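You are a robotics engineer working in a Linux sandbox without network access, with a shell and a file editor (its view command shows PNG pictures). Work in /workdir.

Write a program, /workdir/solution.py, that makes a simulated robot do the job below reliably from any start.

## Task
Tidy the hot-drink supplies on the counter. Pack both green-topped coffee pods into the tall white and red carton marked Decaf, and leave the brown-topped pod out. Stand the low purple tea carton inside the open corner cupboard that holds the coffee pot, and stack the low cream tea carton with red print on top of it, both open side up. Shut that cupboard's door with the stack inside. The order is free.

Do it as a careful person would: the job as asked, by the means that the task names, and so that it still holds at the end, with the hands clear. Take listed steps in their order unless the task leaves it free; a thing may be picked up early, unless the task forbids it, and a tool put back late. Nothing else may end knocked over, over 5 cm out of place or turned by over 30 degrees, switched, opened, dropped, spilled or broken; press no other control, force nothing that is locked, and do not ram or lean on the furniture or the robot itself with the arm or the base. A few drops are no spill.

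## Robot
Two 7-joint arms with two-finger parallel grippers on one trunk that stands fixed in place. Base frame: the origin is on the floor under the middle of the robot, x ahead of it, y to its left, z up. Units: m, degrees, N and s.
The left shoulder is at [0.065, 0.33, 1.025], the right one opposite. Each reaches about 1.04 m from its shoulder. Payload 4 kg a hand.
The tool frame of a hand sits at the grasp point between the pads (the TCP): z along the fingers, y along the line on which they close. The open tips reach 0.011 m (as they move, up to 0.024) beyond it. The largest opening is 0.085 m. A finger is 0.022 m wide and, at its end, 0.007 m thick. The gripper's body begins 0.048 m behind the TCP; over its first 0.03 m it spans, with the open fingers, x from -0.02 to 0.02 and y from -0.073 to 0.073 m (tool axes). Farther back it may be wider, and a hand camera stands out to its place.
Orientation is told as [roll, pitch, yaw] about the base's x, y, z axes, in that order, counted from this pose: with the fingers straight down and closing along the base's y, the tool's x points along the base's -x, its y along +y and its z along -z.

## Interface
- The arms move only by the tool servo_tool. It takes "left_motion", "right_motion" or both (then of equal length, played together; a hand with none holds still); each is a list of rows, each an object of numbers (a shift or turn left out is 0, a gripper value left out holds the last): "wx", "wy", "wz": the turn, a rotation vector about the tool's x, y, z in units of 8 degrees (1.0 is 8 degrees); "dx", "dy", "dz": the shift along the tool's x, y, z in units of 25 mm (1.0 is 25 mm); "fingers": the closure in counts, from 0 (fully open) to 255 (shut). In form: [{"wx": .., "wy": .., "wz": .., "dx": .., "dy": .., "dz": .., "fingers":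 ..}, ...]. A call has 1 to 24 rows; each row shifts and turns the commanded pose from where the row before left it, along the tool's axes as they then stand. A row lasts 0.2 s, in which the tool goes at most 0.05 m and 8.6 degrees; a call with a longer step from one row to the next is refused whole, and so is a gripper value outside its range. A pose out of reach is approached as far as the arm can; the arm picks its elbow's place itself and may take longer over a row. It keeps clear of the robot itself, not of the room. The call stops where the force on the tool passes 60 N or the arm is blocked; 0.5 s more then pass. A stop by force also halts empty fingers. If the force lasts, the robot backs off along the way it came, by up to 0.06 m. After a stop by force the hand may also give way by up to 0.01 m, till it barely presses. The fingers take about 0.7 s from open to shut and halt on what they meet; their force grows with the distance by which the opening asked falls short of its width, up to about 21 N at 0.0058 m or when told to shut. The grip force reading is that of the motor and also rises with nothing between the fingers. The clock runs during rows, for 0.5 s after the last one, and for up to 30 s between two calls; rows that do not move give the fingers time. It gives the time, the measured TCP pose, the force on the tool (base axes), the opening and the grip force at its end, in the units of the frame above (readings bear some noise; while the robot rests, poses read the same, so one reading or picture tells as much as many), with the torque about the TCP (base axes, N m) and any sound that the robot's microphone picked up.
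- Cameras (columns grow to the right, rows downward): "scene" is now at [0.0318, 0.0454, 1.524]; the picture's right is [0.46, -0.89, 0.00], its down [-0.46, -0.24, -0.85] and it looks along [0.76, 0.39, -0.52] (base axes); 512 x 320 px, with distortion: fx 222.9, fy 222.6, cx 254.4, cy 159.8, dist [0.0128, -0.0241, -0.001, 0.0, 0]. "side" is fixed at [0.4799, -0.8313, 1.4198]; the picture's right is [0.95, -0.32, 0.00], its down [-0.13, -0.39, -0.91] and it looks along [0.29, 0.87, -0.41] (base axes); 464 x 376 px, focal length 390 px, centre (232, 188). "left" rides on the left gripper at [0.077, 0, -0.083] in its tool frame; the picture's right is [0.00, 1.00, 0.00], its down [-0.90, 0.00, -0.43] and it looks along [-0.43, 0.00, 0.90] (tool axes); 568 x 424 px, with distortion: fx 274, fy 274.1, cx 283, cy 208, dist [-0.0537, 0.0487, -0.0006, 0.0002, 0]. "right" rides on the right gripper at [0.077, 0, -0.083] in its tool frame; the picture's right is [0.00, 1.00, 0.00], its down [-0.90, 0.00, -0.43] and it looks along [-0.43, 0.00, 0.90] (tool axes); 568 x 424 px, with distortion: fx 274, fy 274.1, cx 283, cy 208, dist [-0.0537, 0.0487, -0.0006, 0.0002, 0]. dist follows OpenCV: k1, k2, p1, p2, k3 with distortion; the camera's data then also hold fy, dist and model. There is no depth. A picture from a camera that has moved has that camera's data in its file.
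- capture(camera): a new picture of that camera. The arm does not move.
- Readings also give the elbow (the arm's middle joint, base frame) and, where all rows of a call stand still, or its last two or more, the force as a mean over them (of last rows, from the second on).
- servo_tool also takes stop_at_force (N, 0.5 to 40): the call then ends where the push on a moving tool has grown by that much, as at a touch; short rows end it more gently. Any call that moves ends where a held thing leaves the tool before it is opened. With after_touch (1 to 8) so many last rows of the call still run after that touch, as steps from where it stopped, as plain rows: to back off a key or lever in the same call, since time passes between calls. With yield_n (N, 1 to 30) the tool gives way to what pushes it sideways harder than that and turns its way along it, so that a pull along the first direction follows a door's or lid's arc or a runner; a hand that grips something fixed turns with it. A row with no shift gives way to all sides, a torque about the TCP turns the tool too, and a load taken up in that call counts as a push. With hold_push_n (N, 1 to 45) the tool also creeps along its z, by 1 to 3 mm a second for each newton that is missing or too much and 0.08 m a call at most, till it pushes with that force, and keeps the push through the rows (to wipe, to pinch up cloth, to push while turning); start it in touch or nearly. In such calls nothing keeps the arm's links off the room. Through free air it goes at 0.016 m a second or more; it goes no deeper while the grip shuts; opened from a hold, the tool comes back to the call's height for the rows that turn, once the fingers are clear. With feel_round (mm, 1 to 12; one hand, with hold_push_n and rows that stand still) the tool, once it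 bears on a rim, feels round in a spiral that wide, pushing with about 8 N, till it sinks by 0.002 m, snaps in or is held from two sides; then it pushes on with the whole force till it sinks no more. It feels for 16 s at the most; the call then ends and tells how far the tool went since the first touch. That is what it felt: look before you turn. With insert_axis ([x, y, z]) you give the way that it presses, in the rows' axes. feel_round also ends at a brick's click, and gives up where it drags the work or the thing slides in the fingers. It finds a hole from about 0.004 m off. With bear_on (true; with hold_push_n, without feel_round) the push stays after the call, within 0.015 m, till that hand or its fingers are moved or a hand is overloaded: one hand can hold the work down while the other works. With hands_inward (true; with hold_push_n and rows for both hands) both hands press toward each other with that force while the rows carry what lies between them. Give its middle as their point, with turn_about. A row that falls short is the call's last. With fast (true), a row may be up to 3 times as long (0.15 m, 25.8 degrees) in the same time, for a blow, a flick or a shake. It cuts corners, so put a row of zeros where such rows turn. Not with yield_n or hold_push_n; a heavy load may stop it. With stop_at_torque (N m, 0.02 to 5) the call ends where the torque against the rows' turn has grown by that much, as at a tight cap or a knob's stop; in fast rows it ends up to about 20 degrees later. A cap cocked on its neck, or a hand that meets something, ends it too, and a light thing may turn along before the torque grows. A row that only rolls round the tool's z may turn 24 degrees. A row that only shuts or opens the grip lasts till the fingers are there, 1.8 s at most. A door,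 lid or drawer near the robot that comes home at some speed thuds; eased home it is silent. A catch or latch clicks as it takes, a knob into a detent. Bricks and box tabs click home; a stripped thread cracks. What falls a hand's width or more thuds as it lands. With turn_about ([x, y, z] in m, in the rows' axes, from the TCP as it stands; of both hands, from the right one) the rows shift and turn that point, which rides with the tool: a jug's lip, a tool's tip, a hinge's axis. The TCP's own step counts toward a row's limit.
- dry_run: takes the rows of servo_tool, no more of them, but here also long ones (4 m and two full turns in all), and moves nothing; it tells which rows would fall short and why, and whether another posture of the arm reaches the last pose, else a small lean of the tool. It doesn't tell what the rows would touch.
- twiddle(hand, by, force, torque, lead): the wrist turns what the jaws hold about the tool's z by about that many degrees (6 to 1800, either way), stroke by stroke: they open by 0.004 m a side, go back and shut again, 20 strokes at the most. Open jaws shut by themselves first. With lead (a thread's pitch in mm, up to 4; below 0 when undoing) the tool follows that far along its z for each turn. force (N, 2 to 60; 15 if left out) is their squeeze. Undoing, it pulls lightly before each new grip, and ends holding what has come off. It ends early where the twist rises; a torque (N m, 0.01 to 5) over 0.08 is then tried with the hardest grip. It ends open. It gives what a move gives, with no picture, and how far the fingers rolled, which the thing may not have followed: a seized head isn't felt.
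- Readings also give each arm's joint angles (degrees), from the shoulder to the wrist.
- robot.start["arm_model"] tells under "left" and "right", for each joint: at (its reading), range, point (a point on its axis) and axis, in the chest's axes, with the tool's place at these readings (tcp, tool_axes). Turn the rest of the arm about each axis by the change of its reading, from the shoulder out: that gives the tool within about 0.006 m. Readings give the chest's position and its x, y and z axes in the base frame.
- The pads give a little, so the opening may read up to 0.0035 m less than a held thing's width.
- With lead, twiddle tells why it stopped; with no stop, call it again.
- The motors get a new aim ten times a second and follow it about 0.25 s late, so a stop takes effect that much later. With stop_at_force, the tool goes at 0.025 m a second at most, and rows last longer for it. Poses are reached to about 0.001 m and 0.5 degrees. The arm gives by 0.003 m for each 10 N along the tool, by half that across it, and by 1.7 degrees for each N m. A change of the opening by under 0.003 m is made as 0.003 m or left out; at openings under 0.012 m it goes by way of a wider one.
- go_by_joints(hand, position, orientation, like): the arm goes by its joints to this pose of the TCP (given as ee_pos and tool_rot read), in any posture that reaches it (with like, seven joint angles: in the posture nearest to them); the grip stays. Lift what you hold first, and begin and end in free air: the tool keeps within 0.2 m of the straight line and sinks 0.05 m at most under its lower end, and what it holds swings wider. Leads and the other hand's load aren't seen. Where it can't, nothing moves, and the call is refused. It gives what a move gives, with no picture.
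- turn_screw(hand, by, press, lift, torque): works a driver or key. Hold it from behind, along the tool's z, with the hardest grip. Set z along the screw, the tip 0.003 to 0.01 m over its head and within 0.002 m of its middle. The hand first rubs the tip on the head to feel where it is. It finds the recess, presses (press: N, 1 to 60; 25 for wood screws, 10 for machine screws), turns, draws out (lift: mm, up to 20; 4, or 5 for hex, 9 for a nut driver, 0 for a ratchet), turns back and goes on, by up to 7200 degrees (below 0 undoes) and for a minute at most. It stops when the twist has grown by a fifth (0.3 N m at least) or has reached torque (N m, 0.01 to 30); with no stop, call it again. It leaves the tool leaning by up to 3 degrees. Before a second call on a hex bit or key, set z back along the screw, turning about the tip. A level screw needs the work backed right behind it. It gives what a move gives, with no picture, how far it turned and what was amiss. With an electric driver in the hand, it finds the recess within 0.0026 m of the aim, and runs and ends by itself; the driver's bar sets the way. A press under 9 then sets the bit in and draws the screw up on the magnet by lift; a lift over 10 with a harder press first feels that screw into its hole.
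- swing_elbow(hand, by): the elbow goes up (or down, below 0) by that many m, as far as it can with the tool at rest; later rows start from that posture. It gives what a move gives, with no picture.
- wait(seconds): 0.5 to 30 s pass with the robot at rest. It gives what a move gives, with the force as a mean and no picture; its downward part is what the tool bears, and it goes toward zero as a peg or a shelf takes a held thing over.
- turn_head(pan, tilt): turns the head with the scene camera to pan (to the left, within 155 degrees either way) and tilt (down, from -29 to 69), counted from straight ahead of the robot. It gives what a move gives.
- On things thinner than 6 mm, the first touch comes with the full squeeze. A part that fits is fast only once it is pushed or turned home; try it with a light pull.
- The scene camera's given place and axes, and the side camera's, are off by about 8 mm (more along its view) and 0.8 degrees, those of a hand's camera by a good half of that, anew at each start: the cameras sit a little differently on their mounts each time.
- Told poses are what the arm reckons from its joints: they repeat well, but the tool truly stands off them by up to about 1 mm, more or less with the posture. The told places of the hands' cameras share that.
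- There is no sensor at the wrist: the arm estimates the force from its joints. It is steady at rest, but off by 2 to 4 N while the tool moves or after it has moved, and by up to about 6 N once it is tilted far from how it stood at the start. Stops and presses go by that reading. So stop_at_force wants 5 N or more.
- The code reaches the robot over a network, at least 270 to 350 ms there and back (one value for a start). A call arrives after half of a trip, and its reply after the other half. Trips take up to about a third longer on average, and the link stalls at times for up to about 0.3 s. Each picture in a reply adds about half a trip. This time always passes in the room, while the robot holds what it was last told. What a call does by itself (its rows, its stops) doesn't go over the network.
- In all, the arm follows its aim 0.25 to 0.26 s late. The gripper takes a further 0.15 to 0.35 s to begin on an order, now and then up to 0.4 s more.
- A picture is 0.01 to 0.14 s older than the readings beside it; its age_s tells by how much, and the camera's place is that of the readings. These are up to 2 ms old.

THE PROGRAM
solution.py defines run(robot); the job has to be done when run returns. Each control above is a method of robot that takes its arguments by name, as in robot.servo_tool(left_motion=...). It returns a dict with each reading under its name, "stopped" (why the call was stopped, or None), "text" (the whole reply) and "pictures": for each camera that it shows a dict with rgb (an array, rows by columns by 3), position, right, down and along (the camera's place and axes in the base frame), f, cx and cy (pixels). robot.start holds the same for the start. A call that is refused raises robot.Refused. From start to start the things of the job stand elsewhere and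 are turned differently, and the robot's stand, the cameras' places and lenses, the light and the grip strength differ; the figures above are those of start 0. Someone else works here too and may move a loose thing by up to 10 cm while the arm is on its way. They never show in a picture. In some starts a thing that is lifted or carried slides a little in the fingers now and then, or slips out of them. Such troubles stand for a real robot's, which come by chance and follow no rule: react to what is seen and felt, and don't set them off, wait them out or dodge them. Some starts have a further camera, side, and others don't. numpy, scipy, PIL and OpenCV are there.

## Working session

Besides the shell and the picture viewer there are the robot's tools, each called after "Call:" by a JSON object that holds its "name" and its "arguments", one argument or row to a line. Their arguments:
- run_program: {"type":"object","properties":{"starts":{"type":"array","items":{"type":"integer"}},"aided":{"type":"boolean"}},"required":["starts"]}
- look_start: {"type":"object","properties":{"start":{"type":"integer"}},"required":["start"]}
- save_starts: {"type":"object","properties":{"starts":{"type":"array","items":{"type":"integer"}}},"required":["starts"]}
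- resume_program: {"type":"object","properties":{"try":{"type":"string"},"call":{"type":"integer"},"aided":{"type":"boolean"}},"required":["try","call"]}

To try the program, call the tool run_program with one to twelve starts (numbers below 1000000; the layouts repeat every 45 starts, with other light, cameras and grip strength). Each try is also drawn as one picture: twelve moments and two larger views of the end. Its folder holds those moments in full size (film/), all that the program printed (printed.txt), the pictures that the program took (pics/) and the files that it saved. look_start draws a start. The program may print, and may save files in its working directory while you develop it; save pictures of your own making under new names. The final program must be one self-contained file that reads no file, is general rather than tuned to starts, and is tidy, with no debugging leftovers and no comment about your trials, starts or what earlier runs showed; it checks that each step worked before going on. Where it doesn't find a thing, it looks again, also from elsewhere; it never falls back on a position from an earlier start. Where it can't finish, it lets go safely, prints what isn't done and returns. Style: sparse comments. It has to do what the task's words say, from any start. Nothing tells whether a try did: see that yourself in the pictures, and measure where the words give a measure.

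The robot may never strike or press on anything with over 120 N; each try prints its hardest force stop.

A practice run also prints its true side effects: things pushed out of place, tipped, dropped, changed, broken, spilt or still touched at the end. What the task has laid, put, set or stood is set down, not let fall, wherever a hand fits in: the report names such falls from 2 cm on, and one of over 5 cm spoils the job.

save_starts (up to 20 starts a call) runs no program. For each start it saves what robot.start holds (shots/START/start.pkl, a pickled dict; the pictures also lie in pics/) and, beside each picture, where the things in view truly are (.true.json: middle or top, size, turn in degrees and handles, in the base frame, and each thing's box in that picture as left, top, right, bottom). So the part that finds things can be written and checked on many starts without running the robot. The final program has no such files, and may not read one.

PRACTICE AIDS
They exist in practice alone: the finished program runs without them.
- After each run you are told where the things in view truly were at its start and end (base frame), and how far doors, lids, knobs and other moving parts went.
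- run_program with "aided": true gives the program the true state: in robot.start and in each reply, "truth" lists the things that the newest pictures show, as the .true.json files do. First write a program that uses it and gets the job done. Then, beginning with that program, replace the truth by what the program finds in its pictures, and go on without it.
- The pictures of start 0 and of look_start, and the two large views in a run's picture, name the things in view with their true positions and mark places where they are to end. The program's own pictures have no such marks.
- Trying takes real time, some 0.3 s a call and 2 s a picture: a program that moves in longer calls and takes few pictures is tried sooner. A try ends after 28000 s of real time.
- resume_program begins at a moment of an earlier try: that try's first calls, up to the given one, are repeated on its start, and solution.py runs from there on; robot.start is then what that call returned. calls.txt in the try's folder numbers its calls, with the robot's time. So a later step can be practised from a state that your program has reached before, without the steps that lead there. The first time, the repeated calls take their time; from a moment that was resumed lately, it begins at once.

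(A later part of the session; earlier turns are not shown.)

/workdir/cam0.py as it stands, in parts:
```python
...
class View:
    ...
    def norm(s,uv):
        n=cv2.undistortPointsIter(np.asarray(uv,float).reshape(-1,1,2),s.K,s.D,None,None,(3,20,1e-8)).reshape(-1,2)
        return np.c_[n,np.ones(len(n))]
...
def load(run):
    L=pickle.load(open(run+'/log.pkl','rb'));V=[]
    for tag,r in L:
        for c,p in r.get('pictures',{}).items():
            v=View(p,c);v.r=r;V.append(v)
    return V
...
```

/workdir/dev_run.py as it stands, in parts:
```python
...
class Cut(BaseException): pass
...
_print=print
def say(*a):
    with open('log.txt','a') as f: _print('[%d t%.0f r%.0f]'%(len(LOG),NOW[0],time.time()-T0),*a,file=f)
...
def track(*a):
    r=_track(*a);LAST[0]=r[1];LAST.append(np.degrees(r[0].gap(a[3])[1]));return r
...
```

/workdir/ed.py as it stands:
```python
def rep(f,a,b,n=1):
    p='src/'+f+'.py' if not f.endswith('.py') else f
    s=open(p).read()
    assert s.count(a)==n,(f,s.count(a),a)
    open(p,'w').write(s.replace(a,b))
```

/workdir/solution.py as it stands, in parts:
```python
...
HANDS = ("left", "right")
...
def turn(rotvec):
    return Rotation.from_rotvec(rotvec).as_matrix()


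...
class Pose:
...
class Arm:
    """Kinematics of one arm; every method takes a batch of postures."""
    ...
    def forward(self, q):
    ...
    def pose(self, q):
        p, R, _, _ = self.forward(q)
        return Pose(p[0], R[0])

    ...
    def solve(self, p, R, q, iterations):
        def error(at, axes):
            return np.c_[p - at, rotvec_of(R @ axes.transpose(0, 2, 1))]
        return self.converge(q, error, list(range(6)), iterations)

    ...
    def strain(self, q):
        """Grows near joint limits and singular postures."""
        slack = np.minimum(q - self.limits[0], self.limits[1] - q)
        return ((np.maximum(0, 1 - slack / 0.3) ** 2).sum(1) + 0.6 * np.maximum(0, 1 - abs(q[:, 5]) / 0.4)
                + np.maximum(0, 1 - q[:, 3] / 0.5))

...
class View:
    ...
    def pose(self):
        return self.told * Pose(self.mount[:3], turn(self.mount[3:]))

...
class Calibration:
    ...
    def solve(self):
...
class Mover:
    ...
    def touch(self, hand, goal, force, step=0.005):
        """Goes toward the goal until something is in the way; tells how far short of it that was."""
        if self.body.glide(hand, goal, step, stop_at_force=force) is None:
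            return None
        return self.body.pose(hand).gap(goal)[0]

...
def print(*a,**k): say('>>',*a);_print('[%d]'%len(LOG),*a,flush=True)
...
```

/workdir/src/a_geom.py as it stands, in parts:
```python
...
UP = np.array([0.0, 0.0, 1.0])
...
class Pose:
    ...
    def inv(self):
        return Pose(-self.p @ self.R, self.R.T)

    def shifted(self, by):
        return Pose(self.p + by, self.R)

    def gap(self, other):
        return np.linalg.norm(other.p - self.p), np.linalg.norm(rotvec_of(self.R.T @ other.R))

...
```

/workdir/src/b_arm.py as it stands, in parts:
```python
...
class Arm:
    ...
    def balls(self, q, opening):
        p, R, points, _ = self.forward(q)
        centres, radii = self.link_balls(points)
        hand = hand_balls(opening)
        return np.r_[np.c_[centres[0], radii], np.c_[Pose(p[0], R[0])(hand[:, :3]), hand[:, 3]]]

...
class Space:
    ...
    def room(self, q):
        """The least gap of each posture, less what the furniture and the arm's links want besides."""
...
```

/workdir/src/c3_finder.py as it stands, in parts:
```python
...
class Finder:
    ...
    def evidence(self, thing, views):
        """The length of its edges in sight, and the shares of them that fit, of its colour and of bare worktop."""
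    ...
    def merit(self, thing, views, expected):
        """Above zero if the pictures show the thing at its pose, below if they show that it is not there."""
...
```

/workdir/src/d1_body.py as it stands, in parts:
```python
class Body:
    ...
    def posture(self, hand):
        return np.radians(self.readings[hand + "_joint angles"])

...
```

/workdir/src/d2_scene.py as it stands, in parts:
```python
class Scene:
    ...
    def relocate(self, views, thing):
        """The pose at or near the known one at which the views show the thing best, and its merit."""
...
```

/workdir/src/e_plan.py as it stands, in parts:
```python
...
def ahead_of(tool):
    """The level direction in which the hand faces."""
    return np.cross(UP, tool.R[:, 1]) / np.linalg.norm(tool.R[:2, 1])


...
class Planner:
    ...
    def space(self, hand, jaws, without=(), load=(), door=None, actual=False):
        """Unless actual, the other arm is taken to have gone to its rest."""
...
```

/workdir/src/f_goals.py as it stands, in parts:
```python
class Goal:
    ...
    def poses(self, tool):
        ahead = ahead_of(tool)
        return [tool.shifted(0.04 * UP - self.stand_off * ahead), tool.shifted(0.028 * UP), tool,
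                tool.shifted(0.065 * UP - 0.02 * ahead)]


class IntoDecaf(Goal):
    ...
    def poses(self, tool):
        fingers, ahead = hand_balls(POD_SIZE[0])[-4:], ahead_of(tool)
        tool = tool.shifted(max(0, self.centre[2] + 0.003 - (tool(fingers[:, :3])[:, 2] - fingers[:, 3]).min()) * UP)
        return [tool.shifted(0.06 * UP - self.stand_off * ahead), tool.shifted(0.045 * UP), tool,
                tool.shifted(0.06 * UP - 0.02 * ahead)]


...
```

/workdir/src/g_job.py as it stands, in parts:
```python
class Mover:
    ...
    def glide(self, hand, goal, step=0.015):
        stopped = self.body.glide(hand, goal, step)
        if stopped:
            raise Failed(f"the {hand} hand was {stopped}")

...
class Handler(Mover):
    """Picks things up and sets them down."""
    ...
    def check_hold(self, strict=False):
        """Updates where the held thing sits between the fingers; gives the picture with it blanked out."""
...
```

```bash
cd /workdir; cat dev_run.py mk.sh t32.py t43.py t42.py t40.py; ls runs
```

```text
import pickle, time, traceback
np.set_printoptions(precision=3,suppress=True,linewidth=200)
class Cut(BaseException): pass
CUT=[];LOG=[];T0=time.time();TRUE=[[]];NOW=[0]
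KIND={'decaf coffee pod':'green','dark roast coffee pod':'brown','coffee pod box':'decaf','tea box':'tea'}
def tlist(r):
    T=r.get('truth') or []
    return T['things'] if isinstance(T,dict) else T
_print=print
def say(*a):
    with open('log.txt','a') as f: _print('[%d t%.0f r%.0f]'%(len(LOG),NOW[0],time.time()-T0),*a,file=f)
def print(*a,**k): say('>>',*a);_print('[%d]'%len(LOG),*a,flush=True)
def err(th,T=None):
    c=[t for t in (T or TRUE[0]) if KIND.get(t['name'])==('tea' if th.kind in('purple','cream') else th.kind)]
    if not c: return '?'
    t=min(c,key=lambda t:np.linalg.norm(th.pose.p-t['centre']))
    return 'e%s'%np.int32(np.round((th.pose.p-t['centre'])*1000))+('' if th.is_pod else '%.0f'%wrap(np.degrees(th.pose.yaw)-t['yaw'],90))+(' tilt%d'%t['tilt'] if t['tilt']>2 else '')
def hook(cls,name,after):
    f=getattr(cls,name)
    def g(s,*a,**k):
        r=f(s,*a,**k);after(s,r,*a,**k);return r
    setattr(cls,name,g)
def _call(s,r,control,**a):
    LOG.append((control,dict(r)|{'args':a}));NOW[0]=r.get('t') or NOW[0]
    if control=='capture': TRUE[0]=tlist(r)
    if time.time()-T0>3000 and not CUT: CUT.append(1);raise Cut()
    if r.get('heard'): say('   heard',r['heard'])
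hook(Body,'call',_call)
def _room(s,r,*a):
    g=[t for t in tlist(s.body.robot.start) if t['name']=='appliance garage']
    if g:
        yaw=np.radians(g[0]['yaw']+90);c=np.array(g[0]['top'])-0.19*heading(yaw);d=Pose.flat(c[0],c[1],yaw).inv()*s.room.cupboard
        say('room e',(d.p[:2]*1000).round(),'%.1f'%np.degrees(d.yaw))
hook(Scene,'settle_room',_room)
def _stock(s,r,views,n):
    T=[t for c,r in LOG[-70:] if c=='capture' for t in tlist(r)]
    say('stock',len(views),'views;','; '.join('%s %s %s'%(t.kind,s.room.worktop.inv()(t.pose.p).round(2),err(t,T) if T else '') for t in s.things))
hook(Scene,'take_stock',_stock)
LAST=[0]
def _rl(s,r,views,th):
    LAST[0]=r[1]
    if r[1]<SURE: say('   low merit',th.kind,'%.1f'%r[1],err(th))
hook(Scene,'relocate',_rl)
def _fu(s,r,views,th,refine=True):
    say('   follow',th.kind,'m%.1f'%LAST[0],err(th),'MOVED' if r else '')
hook(Scene,'follow_up',_fu)
hook(Scene,'watch',lambda s,r,*a:r and say('   WATCH',[(t.kind,err(t)) for t in s.things]))
_track=track
def track(*a):
    r=_track(*a);LAST[0]=r[1];LAST.append(np.degrees(r[0].gap(a[3])[1]));return r
hook(Handler,'check_hold',lambda s,r,*a,**k:say('   hold','s%.2f'%LAST[0],err(s.held.thing),'F%.0f'%s.body.grip_force(s.held.hand),'slid %.0f turned %.0f'%(1000*s.held.taken.gap(s.held.seen)[0],np.degrees(s.held.taken.gap(s.held.seen)[1]))))
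hook(Handler,'squeeze',lambda s,r,h,g:say('   squeeze',s.body.opening(h),s.body.grip_force(h)))
hook(Handler,'descend',lambda s,r,*a:say('   descend',r and round(r*1000)))
def _nm(s,r,todo):
    if r: say('move',r[0].name,type(r[1]).__name__,r[2][0],round(np.degrees(np.arcsin(-r[2][1].aim.tool.R[2,2]))),r[2][1].aim.jaws,'%.2f'%r[2][1].cost)
    elif todo: say('no move',[t.name for t,_ in todo])
hook(Job,'next_move',_nm)
hook(Planner,'door_stroke',lambda s,r:say('door',r[0],np.round([r[1].aim.end,*r[1].aim.opened,*r[1].aim.shut,r[1].aim.roll,r[1].cost],2)))
hook(Job,'push_door',lambda s,r:say('door at %.1f'%np.degrees(s.scene.room.door_angle)))
hook(Scene,'door_angle',lambda s,r,v:say('door seen',r))
def _tr(s,r,h,way,space,path,bj):
    if not r: say('   travel missed',h,LOG[-1][0],LOG[-1][1].get('stopped'))
hook(Mover,'travel',_tr)
_run=run
_tidy=Job.tidy
def _t(s):
    try: _tidy(s)
    except Cut: print('CUT')
    except Exception: traceback.print_exc(file=__import__('sys').stdout);raise
Job.tidy=_t
def run(robot):
    try: _run(robot)
    finally:
        say('end');pickle.dump(robot.start,open('start.pkl','wb'));pickle.dump(LOG,open('log.pkl','wb'))
cat src/*.py $1 dev_run.py > solution.py
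import pickle,glob,gc
from solution import *
np.set_printoptions(precision=3,suppress=True,linewidth=200)
rows=[]
for f in sorted(glob.glob('runs/020*/log.pkl')+glob.glob('runs/019_start[048]*/log.pkl')):
    try: L=pickle.load(open(f,'rb'));S=pickle.load(open(f.replace('log','start'),'rb'))
    except Exception as e: continue
    arms={h:Arm(S,h) for h in HANDS};last=dict(S)
    for i,(c,r) in enumerate(L):
        A=r.get('args') or {}
        for h in HANDS:
            m=A.get(h+'_motion')
            if m and 'dx' in m[0] and not r['stopped'] and len(m)>3:
                arm=arms[h];q=np.radians(last[h+'_joint angles']);q0=q.copy();P=arm.pose(q)
                for row in m:
                    P=P*Pose(0.025*np.array([row['dx'],row['dy'],row['dz']]),turn(np.radians(8*np.array([row['wx'],row['wy'],row['wz']]))))
                    q=arm.solve(P.p,P.R,q,3)[0][0]
                qa=np.radians(r[h+'_joint angles']);e=np.linalg.norm(arm.forward(q)[2][0,3]-arm.forward(qa)[2][0,3])
                rows.append((e,f[5:-8],i,h,len(m),np.degrees(q0).round(),np.degrees(q).round(),np.degrees(qa).round()))
        last.update({k:v for k,v in r.items() if 'joint' in k})
    del L;gc.collect()
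E=np.array([r[0] for r in rows]);print(len(E),np.percentile(E,[50,90,97,99,100]))
for r in sorted(rows,key=lambda r:-r[0])[:22]: print('%.3f'%r[0],*r[1:])
print('lean back')
for r in rows:
    if r[7][1]<-55 and r[4]>5: print('%.3f'%r[0],*r[1:])
from stub import *
import gc
run,i=sys.argv[1],int(sys.argv[2]);n=int(run.split('start')[-1])%45
L=pickle.load(open(run+'/log.pkl','rb'));S=pickle.load(open(run+'/start.pkl','rb'));last=dict(S)
for c,r in L[:i]: last.update(r)
c,r=L[i];A=r['args'];h='left' if 'left_motion' in A else 'right';arm=Arm(S,h);room=world(truth(n))
q=np.radians(last[h+'_joint angles']);P=arm.pose(q);B=room.blocks()+room.door_blocks()
def rep(q):
    p,R,pts,_=arm.forward(q);l,lr=arm.link_balls(pts);g=np.array([[clearance([b],l[:,k:k+1],lr[k])[0] for b in B] for k in range(10)]);k,b=np.unravel_index(g.argmin(),g.shape)
    return np.degrees(q).round(),'elbow',pts[0,3],'ball',k,l[0,k],'block',b,'%.3f'%g.min()
print(*rep(q))
for k,row in enumerate(A[h+'_motion']):
    P=P*Pose(0.025*np.array([row['dx'],row['dy'],row['dz']]),turn(np.radians(8*np.array([row['wx'],row['wy'],row['wz']]))))
    q=arm.solve(P.p,P.R,q,3)[0][0]
    if k%2: print(k+1,P.p,*rep(q))
print('actual',r[h+'_ee_pos'],*rep(np.radians(r[h+'_joint angles'])),r[h+'_elbow']);print(r['text'][:600])
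from t40 import *
ims=[]
for run,cs in (('runs/024_start64',(98,100,103)),):
    s,W=look(run,min(cs),max(cs)+1)
    t=[t for v in W for t in v.T if t['name']=='coffee pod box'][0]
    d=Thing('decaf',tpose(t))
    for v in W:
        im=bgr(v.rgb);im[v.clear==0]//=2;draw(im,v,SHAPES['decaf'],d.pose);ims.append(im)
        print(s.finder.evidence(d,[v]))
mont(ims,'v/m.png',3,0.8)
from off import *
def look(run,a,b,cal=40):
    st=getstart(run);C=Calibration();V0=mkviews(st,st,C.mounts);L=pickle.load(open(run+'/log.pkl','rb'));r0=dict(st);V=[];W=[]
    for i,(c,r) in enumerate(L):
        r0.update(r)
        if c=='capture' and (len(V)<9 or a<=i<b):
            v=mkviews(st,r0,C.mounts)[0];v.T=tlist(r);v.i=i;(V if len(V)<9 else W).append(v)
    del L
    R=world(truth(int(run.split('start')[-1])%45));C.add([v for v in V0 if v.camera in HANDS]+V,R)
    s=Scene(None);s.room=R;s.finder=Finder(R);s.finder.granite.learn(V);s.finder.granite.learn(W)
    return s,W
if __name__=='__main__':
  ims=[]
  for run,a,b in (('runs/022_start14',211,232),('runs/022_start26',241,263),('runs/022_start11',140,161)):
    s,W=look(run,a,b)
    T=sorted([t for t in W[-1].T if t['name']=='tea box'],key=lambda t:t['centre'][2])
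    pu,cr=[Thing(k,Pose.flat(*t['centre'][:2],np.radians(t['yaw']),z)) for k,t,z in zip(('purple','cream'),T,(SHELF_Z+.039,SHELF_Z+.117))]
    for others in ([cr],[]):
        Vs=s.finder.unobstructed(pu,W,others);f,m=s.finder.refit(pu,W,others);f2,m2=s.finder.refit(pu,W,others,0.35)
        print(run,[v.i for v in Vs],s.finder.evidence(pu,Vs),s.finder.merit(pu,Vs,False),'refit',(f.pose.p-pu.pose.p)*1000,m,'trust',(f2.pose.p-pu.pose.p)*1000,m2)
    for v in W[-2:]:
        im=cv2.resize(bgr(v.rgb),None,fx=3,fy=3);draw(im,v,SHAPES['purple'],pu.pose,k=3);c=np.int32(v.project(pu.pose.p+0.03*UP)*3)
        ims.append(im[max(0,c[1]-220):c[1]+200,max(0,c[0]-210):c[0]+210])
  mont(ims,'v/m.png',3,1)
002_start1
005_start0
006_start0
007_start0
008_start0
009_start0
010_start0
011_start0
012_start0
013_start0
014_start0
015_start0
015_start24
015_start5
016_start24
017_start24
018_start24
019_start0
019_start14
019_start26
019_start40
019_start5
019_start8
020_start1
020_start10
020_start11
020_start14
020_start2
020_start26
020_start3
020_start4
020_start5
020_start6
020_start7
020_start9
021_start14
022_start1
022_start11
022_start14
022_start26
022_start5
022_start7
023_start54
023_start57
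023_start58
023_start60
023_start61
023_start72
024_start62
024_start63
024_start64
024_start65
024_start66
024_start67
```

```bash
cd /workdir; cat > t44.py <<'E'
import pickle,glob,gc
from solution import *
np.set_printoptions(precision=3,suppress=True,linewidth=200)
rows=[]
for f in sorted(glob.glob('runs/02[0-9]*/log.pkl')):
    try: L=pickle.load(open(f,'rb'));S=pickle.load(open(f.replace('log','start'),'rb'))
    except Exception as e: continue
    arms={h:Arm(S,h) for h in HANDS};last=dict(S)
    for i,(c,r) in enumerate(L):
        A=r.get('args') or {}
        for h in HANDS:
            m=A.get(h+'_motion')
            if m and 'dx' in m[0] and 'stop_at_force' not in A and len(m)>3:
                arm=arms[h];q=np.radians(last[h+'_joint angles']);q0=q.copy();P=arm.pose(q);Q=[q]
                for row in m:
                    P=P*Pose(0.025*np.array([row['dx'],row['dy'],row['dz']]),turn(np.radians(8*np.array([row['wx'],row['wy'],row['wz']]))))
                    q=arm.solve(P.p,P.R,q,3)[0][0];Q.append(q)
                Q=np.array(Q)
                qa=np.radians(r[h+'_joint angles']);e=np.linalg.norm(arm.forward(q)[2][0,3]-arm.forward(qa)[2][0,3])
                rows.append((e,f[5:-8],i,h,len(m),bool(r['stopped']),np.degrees(q0).round(),np.degrees(q).round(),np.degrees(qa).round(),np.degrees(abs(Q).min(0)).round(),Q,arm.strain(Q).max()))
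        last.update({k:v for k,v in r.items() if 'joint' in k})
    del L;gc.collect()
pickle.dump(rows,open('servo_rows.pkl','wb'))
E=np.array([r[0] for r in rows]);print(len(E),np.percentile(E,[50,90,97,99,100]))
for r in sorted(rows,key=lambda r:-r[0])[:25]: print('%.3f'%r[0],*r[1:10],'%.2f'%r[11])
M=np.array([r[9] for r in rows])
for j in (1,3,5):
  for lo,hi in ((0,4),(4,8),(8,14),(14,22),(22,35),(35,200)):
    k=(M[:,j]>=lo)&(M[:,j]<hi)
    if k.any(): print('j',j+1,lo,hi,k.sum(),np.percentile(E[k],[50,90,100]))
E
timeout 550 python3 t44.py
```

```text
[0] 1944 [0.002 0.005 0.012 0.022 0.201]
[0] 0.201 024_start65 120 left 16 True [  18.   14.   21.  109.   73.   33. -100.] [  14.   -3.   24.  118.  125.  -36. -102.] [ -84.   30. -103.  115.   39.   22.  -10.] [ 14.   0.  20. 109.  73.   1.  98.] 0.57
[0] 0.130 024_start62 194 left 5 False [ -39.   32.  -13.   94.  111.    9. -108.] [  -6.   26.   35.   93.  114.  -13. -124.] [-47.  27. -26.  91.  68.  14. -62.] [ 6. 26.  3. 93. 96.  1. 98.] 0.58
[0] 0.087 022_start5 168 left 22 True [  59.   29.   17.  104.   56.   53. -118.] [ 16.  15.  24. 106.  55.  30. -81.] [  28.   26.   34.  114.   78.   19. -114.] [ 16.  15.  17. 104.  55.  17.  81.] 0.17
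[0] 0.075 024_start64 171 left 18 True [-12.  47. -31.  70.  42.  28. -25.] [ -6.  21.   8. 106.  54.  24. -76.] [ -7.  31. -12.  89.  46.  24. -52.] [ 5. 19.  1. 70. 42. 24. 25.] 0.00
[0] 0.056 024_start62 82 left 15 True [ 22.  53.  16.  46. -15.  37.  -4.] [ 37.  56.  58.  49.  -4.  72. -75.] [ 28.  55.  35.  44. -12.  44. -30.] [22. 53. 16. 44.  4. 37.  4.] 0.00
[0] 0.054 024_start62 189 left 16 False [ -49.    7.  -25.  123.  124.   12. -126.] [-24.  29.   9.  93.  94.  -2. -97.] [-39.  30. -14.  91.  81.   8. -78.] [24.  7.  2. 93. 94.  1. 96.] 0.58
[0] 0.052 024_start65 136 right 12 False [ 57.  33.  64. 131.  36. -63. -44.] [123.  -9.  80. 106.  27.  28. -23.] [ 93.  -1.  58. 105.   2.  26.  -1.] [ 57.   1.  64. 106.  27.   3.  23.] 0.53
[0] 0.047 020_start3 109 left 24 False [ 10.  27.  -3. 108. -91.  23. 114.] [  55.   18.   60.  119. -124.  -23.   86.] [  40.   14.   39.  119. -113.  -30.   76.] [ 10.  18.   1. 105.  91.   0.  77.] 0.59
[0] 0.041 022_start7 146 right 20 False [ 77. -12.  33. 113.  27.  29. -27.] [ 42.  33.   4.  87.  66. -32. -56.] [ 32.  34. -12.  87.  67. -26. -50.] [42.  0.  4. 87. 27.  0. 27.] 0.60
[0] 0.036 022_start5 61 right 21 True [ -5.  32.  -7.  93. -46.  58. 107.] [ -2.  31.  19.  66. -42.  56.  53.] [ -6.  36.   6.  83. -53.  42.  79.] [ 2. 31.  1. 66. 42. 38. 53.] 0.00
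[0] 0.032 024_start64 127 right 14 False [  -3.  -11.   -2.  125.  142.  -21. -134.] [ -15.   32.  -49.  126.  165.   48. -148.] [ -20.   35.  -57.  126.  161.   48. -141.] [  0.   1.   2. 125. 142.   2. 128.] 0.56
[0] 0.032 023_start57 8 left 19 False [ -19.   -2.  -27.  104.  128.  -32. -119.] [ 31.  21. -40.  95.  68.  46. -81.] [ 23.  24. -53.  95.  74.  51. -84.] [ 4.  0. 27. 95. 68.  0. 81.] 0.60
[0] 0.030 022_start26 257 left 11 False [ 61.  71. -32.  29. 104. 100. -98.] [  43.   46.  -50.   61.   78.  110. -113.] [  47.   42.  -39.   61.   71.  105. -111.] [ 43.  46.  32.  29.  78. 100.  98.] 0.39
[0] 0.029 024_start66 142 left 18 True [-22.  22. -34. 133. -18. -32.  24.] [  -5.   26.  -10.   95. -104.  -54.   73.] [-13.  24. -22. 125. -41. -34.  33.] [ 3. 22.  8. 95. 18. 32. 24.] 0.08
[0] 0.028 022_start1 100 left 24 False [ 10.  27.  -9. 108.  87. -20. -65.] [  22.   15.   18.  120.   76.   33. -114.] [   7.   15.    0.  119.   79.   38. -115.] [ 10.  12.   1. 107.  76.   1.  65.] 0.58
[0] 0.028 023_start58 93 left 21 False [  -1.   13.    2.  119.   82.   31. -110.] [-11.  45.  -2.  67. 125. -58. -87.] [-17.  45. -13.  67. 133. -54. -90.] [ 1. 13.  0. 67. 82.  2. 87.] 0.55
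[0] 0.025 020_start3 125 left 15 False [ 21. -11.  16. 125. -43.  25.  60.] [ -1.  27. -30. 125.   8. -42.   9.] [ -7.  29. -38. 125.   5. -42.  15.] [  0.   0.   4. 125.   1.   2.   9.] 0.54
[0] 0.024 023_start72 149 right 11 False [-18.  18. -27. 126.  25. -37.  -8.] [ 39.  26. -22. 112. -75. -68.  47.] [ 46.  24. -12. 113. -76. -63.  45.] [  1.  18.  20. 112.   4.  37.   1.] 0.00
[0] 0.023 022_start14 153 right 10 False [  18.   19.  -19.  130.  123.   59. -148.] [  26.  -20.   30.  129.  163.  -22. -145.] [  18.  -19.   25.  129.  153.  -24. -135.] [  0.   1.   3. 129. 123.   1. 141.] 0.58
[0] 0.023 023_start61 123 left 16 False [-10.  25. -29. 128.  22. -43.   1.] [ 82.  17.  26.  97.  38.  30. -60.] [ 72.  16.  13.  97.  45.  32. -66.] [ 0. 17.  2. 97. 14.  1.  1.] 0.58
[0] 0.021 023_start72 20 right 16 False [-27.   6. -28. 131.  43. -36. -27.] [ 32.  27. -32. 112. -74. -72.  48.] [ 37.  26. -24. 112. -75. -69.  46.] [  3.   6.  28. 112.   4.  36.   3.] 0.03
[0] 0.020 020_start10 128 left 14 False [  21.   22.   22.  130. -136.   57.  153.] [  99.   15.   52.  104. -155.  -23.  133.] [  90.   13.   40.  104. -145.  -25.  124.] [ 21.  15.  16. 104. 136.   1. 133.] 0.57
[0] 0.020 023_start54 136 right 10 False [  20.   18.  -15.  130.  124.   57. -150.] [  27.  -21.   32.  129.  164.  -23. -145.] [  20.  -20.   28.  129.  154.  -23. -135.] [  3.   2.   2. 129. 124.   2. 143.] 0.59
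[0] 0.020 024_start66 158 right 13 False [ 31. -20.  23. 118.   2.  30.   8.] [ 24.  23.   6. 126.   9. -44.  -7.] [ 32.  23.  15. 126.  12. -45. -13.] [ 24.   0.   6. 118.   2.   2.   0.] 0.56
[0] 0.020 022_start26 117 left 24 False [ 13.  24. -10. 124.  15. -43.  -4.] [ 23. -21.   8.  81.  10.  93. -11.] [ 16. -20.   6.  81.   6.  93.  -7.] [13.  0.  0. 81. 10.  3.  3.] 0.53
[0] j 2 0 4 544 [0.003 0.007 0.201]
[0] j 2 4 8 109 [0.002 0.007 0.054]
[0] j 2 8 14 233 [0.002 0.005 0.028]
[0] j 2 14 22 262 [0.002 0.005 0.087]
[0] j 2 22 35 385 [0.002 0.004 0.13 ]
[0] j 2 35 200 411 [0.002 0.004 0.056]
[0] j 4 14 22 5 [0.001 0.005 0.005]
[0] j 4 22 35 62 [0.003 0.005 0.03 ]
[0] j 4 35 200 1877 [0.002 0.005 0.201]
[0] j 6 0 4 158 [0.005 0.02  0.201]
[0] j 6 4 8 17 [0.003 0.008 0.018]
[0] j 6 8 14 23 [0.002 0.004 0.006]
[0] j 6 14 22 99 [0.002 0.005 0.087]
[0] j 6 22 35 481 [0.002 0.004 0.075]
[0] j 6 35 200 1166 [0.002 0.005 0.056]
```

```bash
cd /workdir; cat stub.py t39.py ed.py; head -50 t38.py; cat lg.py
```

```text
import os
os.environ['OMP_NUM_THREADS']=os.environ['OPENBLAS_NUM_THREADS']='1'
import pickle,glob,time,sys
for f in sorted(glob.glob('src/*.py')): exec(open(f).read())
from tr import truth
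np.set_printoptions(precision=3,suppress=True,linewidth=200)
def world(T):
    g=[t for t in T if t['name']=='appliance garage'][0]
    yaw=np.radians(g['yaw']+90);c=np.array(g['top'])-0.19*heading(yaw)
    return Room(Pose.flat(c[0],c[1],yaw))
class Rob:
    class Refused(Exception): pass
    def __init__(s,n): s.start=pickle.load(open('shots/%d/start.pkl'%n,'rb'))
def put(job,h,q):
    b=job.body;P=b.arms[h].pose(q)
    b.readings[h+'_joint angles']=np.degrees(q);b.readings[h+'_ee_pos']=P.p
    b.readings[h+'_tool_rot']=Rotation.from_matrix(P.R@FINGERS_DOWN).as_euler('xyz',degrees=True)
def mkjob(n):
    job=Job(Rob(n));job.scene.room=world(truth(n));job.planner.choose_rests()
    job.scene.finder=Finder(job.scene.room)
    for h in HANDS: put(job,h,job.planner.rests[h])
    return job
from t38 import *
for n in map(int,sys.argv[2:]):
  for ang in map(float,sys.argv[1].split(',')):
    job=mkjob(n);room=job.scene.room;room.door_angle=np.radians(ang);t=time.time()
    try: h,w=job.planner.door_stroke()
    except Failed as e: print(n,ang,e);continue
    t=time.time()-t
    arm=job.body.arms[h];q=w.first[None];out=[]
    A=[room.door_angle]*3+list(np.linspace(room.door_angle,w.aim.end,len(w.poses)-5))+[w.aim.end]
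    for P,a in zip(w.poses[1:],A):
        for s in arm.pose(q).steps_to(P,0.02,0.1):
            q=arm.solve(s.p,s.R,q,3)[0];o=parts(job,q,a)[0]
            if len(out)>0 and a!=room.door_angle: o[0]=9
            out.append(o)
        o=parts(job,q,a)[0];out.append(o)
    print(n,ang,h,'%.0fs'%t,w.aim.end,w.aim.opened.round(2),w.aim.shut,w.aim.roll,'%.2f'%w.cost,np.int32(1000*np.min(out,0)),'rest j1 %.0f'%np.degrees(job.planner.rests[h][0]),'dq %.2f'%abs(w.first-job.planner.rests[h]).max())
def rep(f,a,b,n=1):
    p='src/'+f+'.py' if not f.endswith('.py') else f
    s=open(p).read()
    assert s.count(a)==n,(f,s.count(a),a)
    open(p,'w').write(s.replace(a,b))
from t37 import *
def parts(job,q,angle):
    room=job.scene.room;arm=job.body.arms['left']
    p,R,points,_=arm.forward(q);links,lr=arm.link_balls(points);hb=hand_balls(0)
    tool=p[:,None]+hb[:,:3]@R.transpose(0,2,1)
    centres,radii=np.concatenate([links,tool],1),np.r_[lr,hb[:,3]]
    trunk=[post(arm.shoulder-0.14*UP,0.06,0.2),post((-0.02,0,1.2),0.11,0.45)]
    B=room.blocks()
    return np.array([clearance(room.door_blocks(angle),centres[:,:-14],radii[:-14]),clearance(B[11:13],links,lr),clearance(B[11:13],tool,hb[:,3]),clearance(B[:11]+B[13:],centres,radii),
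      np.linalg.norm(tool[:,2:8,None]-links[:,None,:4],axis=-1).min((1,2))-0.11,clearance(trunk[:1],centres[:,7:],radii[7:]),clearance(trunk[1:],centres,radii)]).T
def run(job,PS,q0,gap=0.045,beyond=0.05):
    room=job.scene.room;start=room.door_angle;arm=job.body.arms['left']
    angles=np.linspace(start,0,12);door=room.door()
    legs=[]
    for P in PS:
        b=spose(room,P,start,start,gap);side=b.shifted((DOOR_WIDTH-P[0]+beyond)*door.R[:,0]);front=side.shifted(0.1*door.R[:,1])
        legs.append([front,side,b]+[spose(room,P,a,start) for a in angles])
    q=np.tile(q0,(len(PS),1));out=np.full((len(PS),7),9.);S=np.zeros(len(PS));ok=np.ones(len(PS),bool);Q=[]
    for k,a in enumerate([start]*3+list(angles)):
        p0,R0,_,_=arm.forward(q);G=[g[k] for g in legs]
        sh=np.array([g.p for g in G])-p0;w=rotvec_of(R0.transpose(0,2,1)@np.array([g.R for g in G]))
        n=int(np.ceil(max(np.linalg.norm(sh,axis=1).max()/0.02,np.linalg.norm(w,axis=1).max()/0.1,1)))
        for j in range(1,n+1):
            q,e=arm.solve(p0+sh*j/n,R0@turn(w*j/n),q,3);ok&=e<1e-3;S=np.maximum(S,arm.strain(q))
            aa=a if k<4 else angles[k-4]+(a-angles[k-4])*j/n
            out=np.minimum(out,parts(job,q,aa))
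        Q.append(q)
    return out,S,ok,np.array(Q).transpose(1,0,2)
if __name__=='__main__':
  rg=np.random.default_rng(0);N=3000
  PS=np.c_[rg.choice([0.345,0.355],N),rg.uniform(1.06,1.28,N),rg.uniform(1.05,1.2,N),rg.uniform(0.2,1.35,N),rg.uniform(0.1,0.8,N),rg.uniform(0.5,1.5,N),rg.uniform(-0.5,0.4,N),rg.choice([0,0,0.4,-0.4,0.8,-0.8,1.57,-1.57],N)]
  print('door, mw-links, mw-hand, other, folded, shoulder, trunk')
  for n in map(int,sys.argv[1:]):
    job=mkjob(n)
    O,S,ok,Q=run(job,PS,job.planner.rests['left'])
    sc=np.minimum((O-[-0.01,0.02,0.005,0,0,0,0]).min(1),0.03)-0.01*S-9*~ok
    print(n,np.degrees(job.planner.rests['left']).round())
    for i in np.argsort(-sc)[:12]: print(PS[i].round(2),np.int32(O[i]*1000),'%.2f'%S[i],np.degrees(Q[i,3]).round())
import pickle,sys,numpy as np
np.set_printoptions(precision=3,suppress=True,linewidth=220)
L=pickle.load(open(sys.argv[1]+'/log.pkl','rb'))
name=sys.argv[3] if len(sys.argv)>3 else None
for rg in sys.argv[2].split(','):
  a,b=map(int,rg.split('-'));print('--')
  for i,(c,r) in list(enumerate(L))[a:b]:
    A=r['args'];h=A.get('hand') or A.get('camera') or ('left' if 'left_motion' in A else 'right')
    s=f"{i} {c[:5]} {h[0]} t={r.get('t',0):.0f}"
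    if c!='capture' and h+'_ee_pos' in r: s+=f" {np.array(r[h+'_ee_pos'])} F{r[h+'_force']} op{r[h+'_opening']} g{r[h+'_finger_force']} {(r['stopped'] or '')[-70:][:40]}"
    m=A.get(h+'_motion')
    if m: s+=' n%d'%len(m)+(' f%d'%m[0]['fingers'] if 'fingers' in m[0] else '')
    if 'like' in A: s+=' dq%.0f'%abs(np.array(A['like'])-r[h+'_joint angles']).max()+' '+str(np.round(r[h+'_joint angles']))
    if name:
        T=r.get('truth') or [];T=T['things'] if isinstance(T,dict) else T
        P=np.array(r.get(h+'_ee_pos',[0,0,0]));T=[t for t in T if name in t['name']]
        if T and c!='capture':
            t=min(T,key=lambda t:np.linalg.norm(P-t['centre']));s+=' '+str((t['centre'],t.get('yaw'),t.get('tilt')))
    print(s)
```

```bash
cd /workdir; cat > t45.py <<'E'
import pickle,numpy as np
np.set_printoptions(precision=3,suppress=True,linewidth=200)
rows=pickle.load(open('servo_rows.pkl','rb'))
X=[r for r in rows if r[10][:,5].min()<0<r[10][:,5].max()]
print(len(X), 'cross; lengths',np.bincount([r[4] for r in X]))
Y=[r for r in rows if r not in [] and not (r[10][:,5].min()<0<r[10][:,5].max()) and not r[5]]
print(np.percentile([r[0] for r in Y],[50,90,99,100]))
for r in sorted(Y,key=lambda r:-r[0])[:6]: print('%.3f'%r[0],*r[1:10],'%.2f'%r[11])
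for r in sorted(X,key=lambda r:-r[0])[:40:2]:
    Q=r[10];k=abs(Q[:,5]).argmin();print('%.3f'%r[0],r[1],r[2],np.degrees(Q[k]).round())
E
python3 t45.py; grep -c "go_by_joints" runs/024_start6*/calls.txt; grep -h "travel missed" runs/02[234]*/log.txt | head -30
```

```text
153 cross; lengths [ 0  0  0  0  0  1  0  2  0  2  9  4  3  2 30  4 11  5 14  8  4  1  3  4 46]
[0.002 0.004 0.01  0.03 ]
0.030 022_start26 257 left 11 False [ 61.  71. -32.  29. 104. 100. -98.] [  43.   46.  -50.   61.   78.  110. -113.] [  47.   42.  -39.   61.   71.  105. -111.] [ 43.  46.  32.  29.  78. 100.  98.] 0.39
0.024 023_start72 149 right 11 False [-18.  18. -27. 126.  25. -37.  -8.] [ 39.  26. -22. 112. -75. -68.  47.] [ 46.  24. -12. 113. -76. -63.  45.] [  1.  18.  20. 112.   4.  37.   1.] 0.00
0.021 023_start72 20 right 16 False [-27.   6. -28. 131.  43. -36. -27.] [ 32.  27. -32. 112. -74. -72.  48.] [ 37.  26. -24. 112. -75. -69.  46.] [  3.   6.  28. 112.   4.  36.   3.] 0.03
0.018 024_start65 111 left 7 False [ -36.   11.  -21.  118.  151.    7. -148.] [  13.   16.   14.  110.   79.   34. -108.] [  21.   17.   25.  111.   78.   31. -108.] [  3.  10.   3. 110.  79.   7. 108.] 0.41
0.018 024_start66 193 left 11 False [-24.   0.  -4. 115. -58.  44.  86.] [  -5.   27.  -11.  120. -138.   45.  161.] [   0.   26.   -3.  120. -136.   48.  158.] [  5.   0.   4. 115.  58.  42.  86.] 0.04
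0.018 022_start14 232 left 21 False [ 20. -14.   5. 125.  70.  50. -94.] [   7.   25.  -12.  113.  157.   24. -157.] [   2.   26.  -20.  112.  151.   25. -149.] [  7.   0.   1. 113.  70.  24.  94.] 0.00
0.201 024_start65 120 [ 15.   5.  21. 114.  97.  -1. -98.]
0.054 024_start62 189 [-27.  27.   4.  95.  94.   1. -96.]
0.047 020_start3 109 [  29.   23.   16.  108. -110.    0.  103.]
0.032 024_start64 127 [  -6.    6.  -19.  125.  142.    2. -128.]
0.028 022_start1 100 [ 14.  19.  -4. 110.  79.   1. -78.]
0.025 020_start3 125 [ 16.   3.   4. 125. -30.  -2.  44.]
0.023 023_start61 123 [ 13.  22. -31. 112.  17.   1. -13.]
0.020 023_start54 136 [  21.   -9.   17.  129.  160.   -2. -154.]
0.020 022_start26 117 [ 18.  11.  -4. 112.  10.  -3.  -3.]
0.019 020_start6 140 [ 12.   6.  -2. 116.  -5.  -0.  12.]
0.017 022_start1 90 [  3.  18.  -9. 111.  84.  -1. -80.]
0.016 020_start14 186 [  20.   -8.   15.  129.  165.   -1. -158.]
0.016 024_start63 147 [ -6.   5.   1. 125. -13.   2.  30.]
0.015 024_start66 195 [  31.   19.   -3.  106. -147.   -1.  146.]
0.014 020_start3 98 [ 26.  14.  17. 121. -80.   0.  76.]
0.014 024_start65 162 [ 36.  35. -25.  77. -42.  -0.  62.]
0.013 024_start64 8 [  -1.   14.  -31.   99.  109.    1. -103.]
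0.012 022_start11 149 [  25.   -8.   21.  129.  150.   -2. -145.]
0.012 024_start63 149 [ 10.  25. -33. 113.  33.  -2. -27.]
0.012 022_start1 130 [ 34.  14.  -0.  97.  22.  -0. -18.]
runs/024_start62/calls.txt:13
runs/024_start63/calls.txt:8
runs/024_start64/calls.txt:8
runs/024_start65/calls.txt:11
runs/024_start66/calls.txt:15
runs/024_start67/calls.txt:3
[218 t561 r1003]    travel missed left servo_tool None
```

```bash
cd /workdir; timeout 500 python3 t42.py; grep -n -B12 -A3 "no longer" runs/024_start64/log.txt; grep -h "follow decaf" runs/02[234]*/log.txt | awk '{print $6}' | sed 's/m//' | sort -n | head -40 | tr '\n' ' '
```

```text
(np.float64(446.24348067344954), np.float64(0.1254168694847998), np.float64(0.0), np.float64(0.0))
(np.float64(131.82262647099662), np.float64(0.0010862514417647056), None, np.float64(0.0))
(np.float64(112.0), np.float64(0.06751202002505931), None, np.float64(0.0))
32-[91 t257 r476]    follow green m8.5 e[-2 -1  0] 
33-[93 t261 r482]    follow green m7.6 e[-2 -1  0] 
34-[95 t265 r488]    squeeze 0.0483 18.4
35-[97 t267 r494]    hold s0.47 e[-2 -1  1] F18 slid 1 turned 0
36-[99 t272 r505]    hold s0.37 e[-1 -1  1] F18 slid 1 turned 0
37-[99 t272 r506]    follow decaf m1.5 e[ 0 -1  0]-1 
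38-[101 t276 r514]    hold s0.46 e[-2 -2  1] F18 slid 1 turned 0
39-[101 t276 r514]    low merit decaf 1.0 e[ 0 -1  0]-1
40-[101 t276 r514]    follow decaf m1.0 e[ 0 -1  0]-1 
41-[103 t281 r524]    descend None
42-[104 t281 r525]    hold s0.45 e[-1 -2  1] F18 slid 1 turned 0
43-[104 t281 r526]    low merit decaf -1.1 e[ 0 -1  0]-1
44:[106 t287 r537] >> the decaf carton is no longer where it was
45-[109 t296 r558]    descend 1
46-[137 t371 r689] stock 9 views; purple [ 0.39 -0.07  0.93] e[-1 -1  0]0; cream [ 0.09 -0.1   0.93] e[ 0 -1  0]1; brown [ 0.25 -0.34  0.91] e[ 0 -1  0]; decaf [ 0.46 -0.25  0.96] e[-1 -1  0]-1; green [ 0.37 -0.48  0.91] e[ 1 -2  0]
47-[137 t371 r690] move green pod IntoDecaf left 20 0.078 0.53
0.0 0.0 0.2 0.2 0.7 0.9 0.9 1.0 1.1 1.1 1.3 1.3 1.5 1.5 1.5 1.5 1.6 1.6 1.6 1.6 1.8 1.8 1.9 1.9 1.9 2.0 2.1 2.2 2.8 3.0 3.3 3.4 3.5 3.8 3.9 3.9 4.1 4.1 4.1 4.2 
```

```bash
cd /workdir; python3 - <<'E'
from ed import rep
rep('b_arm','''                q, error = self.arm.solve(p0 + shift * k / n, R0 @ turn(w * k / n), q, 3)
                least = np.minimum(least, np.where(error < 1e-3, self.room(q), -1))
                strain = np.maximum(strain, self.arm.strain(q))
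''','''                bend = q[:, 5]
                q, error = self.arm.solve(p0 + shift * k / n, R0 @ turn(w * k / n), q, 3)
                least = np.minimum(least, np.where(error < 1e-3, self.room(q), -1))
                # Where the wrist passes through straight, the servo may swing the elbow anywhere.
                strain = np.maximum(strain, self.arm.strain(q) + (bend * q[:, 5] < 0))
''')
E
cat > x3.py <<'E'

_lower=Handler.lower
def lower(self,goal,spot):
    if goal.rests: return _lower(self,goal,spot)
    held,scene=self.held,self.scene;hand,thing=held.hand,held.thing;real=goal.support
    so,above,tool,_=goal.poses(spot*held.seat.inv());ah=ahead_of(tool);true=real.pose
    self.glide(hand,above)
    for d,a in [(0,0)]+[(d,a) for a in (0,90,180,270,45,225) for d in (0.05,0.09)]:
        off=d*turn(UP*np.radians(a))@ah
        sp=self.planner.space(hand,0.06,[thing],thing.balls(self.body.pose(hand)))
        for name,P in (('above',above.shifted(off)),('release',tool.shifted(off))):
            if d and sp.track(self.body.posture(hand)[None],[[P]])[1][0]<0.002: say('X skip',d,a,name);break
            self.glide(hand,P);views=self.check_hold()
            real.pose=true.shifted(off)
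            ev=scene.finder.evidence(real,views);m=scene.finder.merit(real,views,True);pose,m2=scene.relocate(views,real)
            _print('X',d,a,name,'shown %.0f fit %.2f bare %.2f merit %.1f'%(ev[0],ev[1],ev[3],m),'reloc %.1f'%m2,'from true %.0f from belief %.0f'%(1000*pose.gap(true)[0],1000*pose.gap(real.pose)[0]),len(LOG)-1)
            real.pose=true
            self.glide(hand,above.shifted(off))
        self.glide(hand,above)
    raise Cut()
Handler.lower=lower
E
sh mk.sh x3.py; python3 -c "import solution"
```

```text
(no output)
```

Call:
{"name": "run_program", "arguments": {
  "starts": [63,64,66],
  "aided": true
}}

```text
start 63: the program ran to its end; ended at 174 s after 70 calls; force stops 0; side effects: none; picture: runs/025_start63/film.png
truly, at the start (base frame, m): decaf coffee pod middle [0.572, -0.005, 0.91], turned -113.0 degrees; coffee pod box middle [0.824, -0.124, 0.965], turned 61.0 degrees; decaf coffee pod middle [0.692, -0.35, 0.91], turned 60.0 degrees; tea box middle [0.883, 0.136, 0.929], turned -142.0 degrees; appliance garage top [0.757, 0.774, 0.91], turned -45.0 degrees; tea box middle [0.69, 0.118, 0.929], turned 14.0 degrees; appliance garage door middle [0.338, 0.635, 1.098], turned to 95.0 degrees (shut 0.0, open 95.0); microwave start button middle [0.326, 0.597, 1.385], slid to -0.0 (shut 0.0, open 0.002); microwave time dial middle [0.304, 0.588, 1.507], turned to 0.0 degrees (shut 0.0, open 330.0)
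truly, at the end (base frame, m): decaf coffee pod middle [0.824, -0.285, 0.91], turned -162.0 degrees; coffee pod box middle [0.824, -0.124, 0.965], turned 61.0 degrees; decaf coffee pod middle [0.692, -0.35, 0.91], turned 60.0 degrees; tea box middle [0.883, 0.136, 0.929], turned -142.0 degrees; appliance garage top [0.757, 0.774, 0.91], turned -45.0 degrees; tea box middle [0.69, 0.118, 0.929], turned 14.0 degrees; appliance garage door middle [0.338, 0.635, 1.098], turned to 95.0 degrees (shut 0.0, open 95.0); microwave start button middle [0.326, 0.597, 1.385], slid to -0.0 (shut 0.0, open 0.002); microwave time dial middle [0.304, 0.588, 1.507], turned to 0.0 degrees (shut 0.0, open 330.0)
truly, parts that move: appliance garage door turns from 0 (shut) to 95 (open) degrees: 95 at the start, 95 to 95 on the way, 95 at the end; microwave start button slides from 0 (shut) to 2 (open) mm: -0 at the start, -0 to -0 on the way, -0 at the end; microwave time dial turns from 0 (shut) to 330 (open) degrees: 0 at the start, 0 to 0 on the way, 0 at the end; utensil cabinet top drawer slides from 0 (shut) to 390 (open) mm: 0 at the start, 0 to 0 on the way, 0 at the end; gas range front left knob turns from 0 (shut) to 160 (open) degrees: 0 at the start, 0 to 0 on the way, 0 at the end; corner cabinet drawer slides from 0 (shut) to 380 (open) mm: 0 at the start, 0 to 0 on the way, 0 at the end; utensil cabinet middle drawer slides from 0 (shut) to 390 (open) mm: 0 at the start, 0 to 0 on the way, 0 at the end
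X 0 0 above shown 24 fit 0.14 bare 0.00 merit 0.4 reloc 1.1 from true 1 from belief 1 44
X 0 0 release shown 96 fit 0.21 bare 0.00 merit 0.9 reloc 1.4 from true 1 from belief 1 47
[62] CUT
[70] Not done: the green pod was not found; a green pod is not in the Decaf carton; a green pod is not in the Decaf carton; the tea cartons are not stacked in the cupboard; the cupboard's door is not shut

start 64: the program ran to its end; ended at 176 s after 68 calls; force stops 0; side effects: none; picture: runs/025_start64/film.png
truly, at the start (base frame, m): decaf coffee pod middle [0.672, 0.093, 0.91], turned -41.0 degrees; coffee pod box middle [0.962, 0.078, 0.965], turned 63.0 degrees; decaf coffee pod middle [0.732, 0.186, 0.91], turned -148.0 degrees; tea box middle [0.897, 0.26, 0.929], turned -7.0 degrees; appliance garage top [0.807, 0.824, 0.91], turned -45.0 degrees; tea box middle [0.593, 0.226, 0.929], turned 166.0 degrees; appliance garage door middle [0.388, 0.685, 1.098], turned to 95.0 degrees (shut 0.0, open 95.0); microwave start button middle [0.376, 0.647, 1.385], slid to -0.0 (shut 0.0, open 0.002)
truly, at the end (base frame, m): decaf coffee pod middle [0.962, -0.077, 0.91], turned -82.0 degrees; coffee pod box middle [0.962, 0.078, 0.965], turned 63.0 degrees; decaf coffee pod middle [0.732, 0.186, 0.91], turned -148.0 degrees; tea box middle [0.897, 0.26, 0.929], turned -7.0 degrees; appliance garage top [0.807, 0.824, 0.91], turned -45.0 degrees; tea box middle [0.593, 0.226, 0.929], turned 166.0 degrees; appliance garage door middle [0.388, 0.685, 1.098], turned to 95.0 degrees (shut 0.0, open 95.0); microwave start button middle [0.376, 0.647, 1.385], slid to -0.0 (shut 0.0, open 0.002)
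truly, parts that move: appliance garage door turns from 0 (shut) to 95 (open) degrees: 95 at the start, 95 to 95 on the way, 95 at the end; microwave start button slides from 0 (shut) to 2 (open) mm: -0 at the start, -0 to -0 on the way, -0 at the end; utensil cabinet top drawer slides from 0 (shut) to 390 (open) mm: 0 at the start, 0 to 0 on the way, 0 at the end; gas range front left knob turns from 0 (shut) to 160 (open) degrees: 0 at the start, 0 to 0 on the way, 0 at the end; utensil cabinet middle drawer slides from 0 (shut) to 390 (open) mm: 0 at the start, 0 to 0 on the way, 0 at the end
X 0 0 above shown 22 fit 0.01 bare 0.00 merit -0.2 reloc 0.6 from true 2 from belief 2 41
X 0 0 release shown 48 fit 0.02 bare 0.00 merit -0.4 reloc 1.0 from true 3 from belief 3 44
[59] CUT
[68] Not done: the green pod was not found; a green pod is not in the Decaf carton; a green pod is not in the Decaf carton; the tea cartons are not stacked in the cupboard; the cupboard's door is not shut

start 66: the program ran to its end; ended at 190 s after 65 calls; force stops 0; side effects: none; picture: runs/025_start66/film.png
truly, at the start (base frame, m): decaf coffee pod middle [0.579, 0.172, 0.91], turned -145.0 degrees; coffee pod box middle [0.885, 0.064, 0.965], turned 149.0 degrees; decaf coffee pod middle [0.62, 0.094, 0.91], turned 167.0 degrees; tea box middle [0.853, 0.277, 0.929], turned -169.0 degrees; appliance garage top [0.807, 0.824, 0.91], turned -45.0 degrees; tea box middle [0.648, 0.268, 0.929], turned 173.0 degrees; appliance garage door middle [0.388, 0.685, 1.098], turned to 95.0 degrees (shut 0.0, open 95.0); microwave stop button middle [0.332, 0.647, 1.385], slid to -0.0 (shut 0.0, open 0.002); microwave start button middle [0.376, 0.647, 1.385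], slid to -0.0 (shut 0.0, open 0.002); microwave time dial middle [0.354, 0.638, 1.507], turned to 0.0 degrees (shut 0.0, open 330.0)
truly, at the end (base frame, m): decaf coffee pod middle [0.579, 0.172, 0.91], turned -145.0 degrees; coffee pod box middle [0.885, 0.064, 0.965], turned 149.0 degrees; decaf coffee pod middle [0.888, -0.149, 0.91], turned 167.0 degrees; tea box middle [0.853, 0.277, 0.929], turned -169.0 degrees; appliance garage top [0.807, 0.824, 0.91], turned -45.0 degrees; tea box middle [0.648, 0.268, 0.929], turned 173.0 degrees; appliance garage door middle [0.388, 0.685, 1.098], turned to 95.0 degrees (shut 0.0, open 95.0); microwave stop button middle [0.332, 0.647, 1.385], slid to -0.0 (shut 0.0, open 0.002); microwave start button middle [0.376, 0.647, 1.385], slid to -0.0 (shut 0.0, open 0.002); microwave time dial middle [0.354, 0.638, 1.507], turned to 0.0 degrees (shut 0.0, open 330.0)
truly, parts that move: appliance garage door turns from 0 (shut) to 95 (open) degrees: 95 at the start, 95 to 95 on the way, 95 at the end; microwave stop button slides from 0 (shut) to 2 (open) mm: -0 at the start, -0 to -0 on the way, -0 at the end; microwave start button slides from 0 (shut) to 2 (open) mm: -0 at the start, -0 to -0 on the way, -0 at the end; microwave time dial turns from 0 (shut) to 330 (open) degrees: 0 at the start, 0 to 0 on the way, 0 at the end; corner cabinet drawer slides from 0 (shut) to 380 (open) mm: 0 at the start, 0 to 0 on the way, 0 at the end; utensil cabinet top drawer slides from 0 (shut) to 390 (open) mm: 0 at the start, 0 to 0 on the way, 0 at the end; gas range front left knob turns from 0 (shut) to 160 (open) degrees: 0 at the start, 0 to 0 on the way, 0 at the end; utensil cabinet middle drawer slides from 0 (shut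) to 390 (open) mm: 0 at the start, 0 to 0 on the way, 0 at the end
X 0 0 above shown 32 fit -0.00 bare 0.00 merit -0.4 reloc 0.3 from true 3 from belief 3 39
X 0 0 release shown 40 fit 0.03 bare 0.00 merit -0.3 reloc 0.0 from true 0 from belief 0 42
[57] CUT
[65] Not done: the green pod was not found; a green pod is not in the Decaf carton; a green pod is not in the Decaf carton; the tea cartons are not stacked in the cupboard; the cupboard's door is not shut
```

```bash
cd /workdir; python3 - <<'E'
from ed import rep
rep('x3.py',"        sp=self.planner.space(","        thing.pose=self.body.pose(hand)*held.seat\n        sp=self.planner.space(")
E
grep -c skip runs/025_start63/log.txt; sh mk.sh x3.py; python3 -c "import solution"
```

```text
12
```

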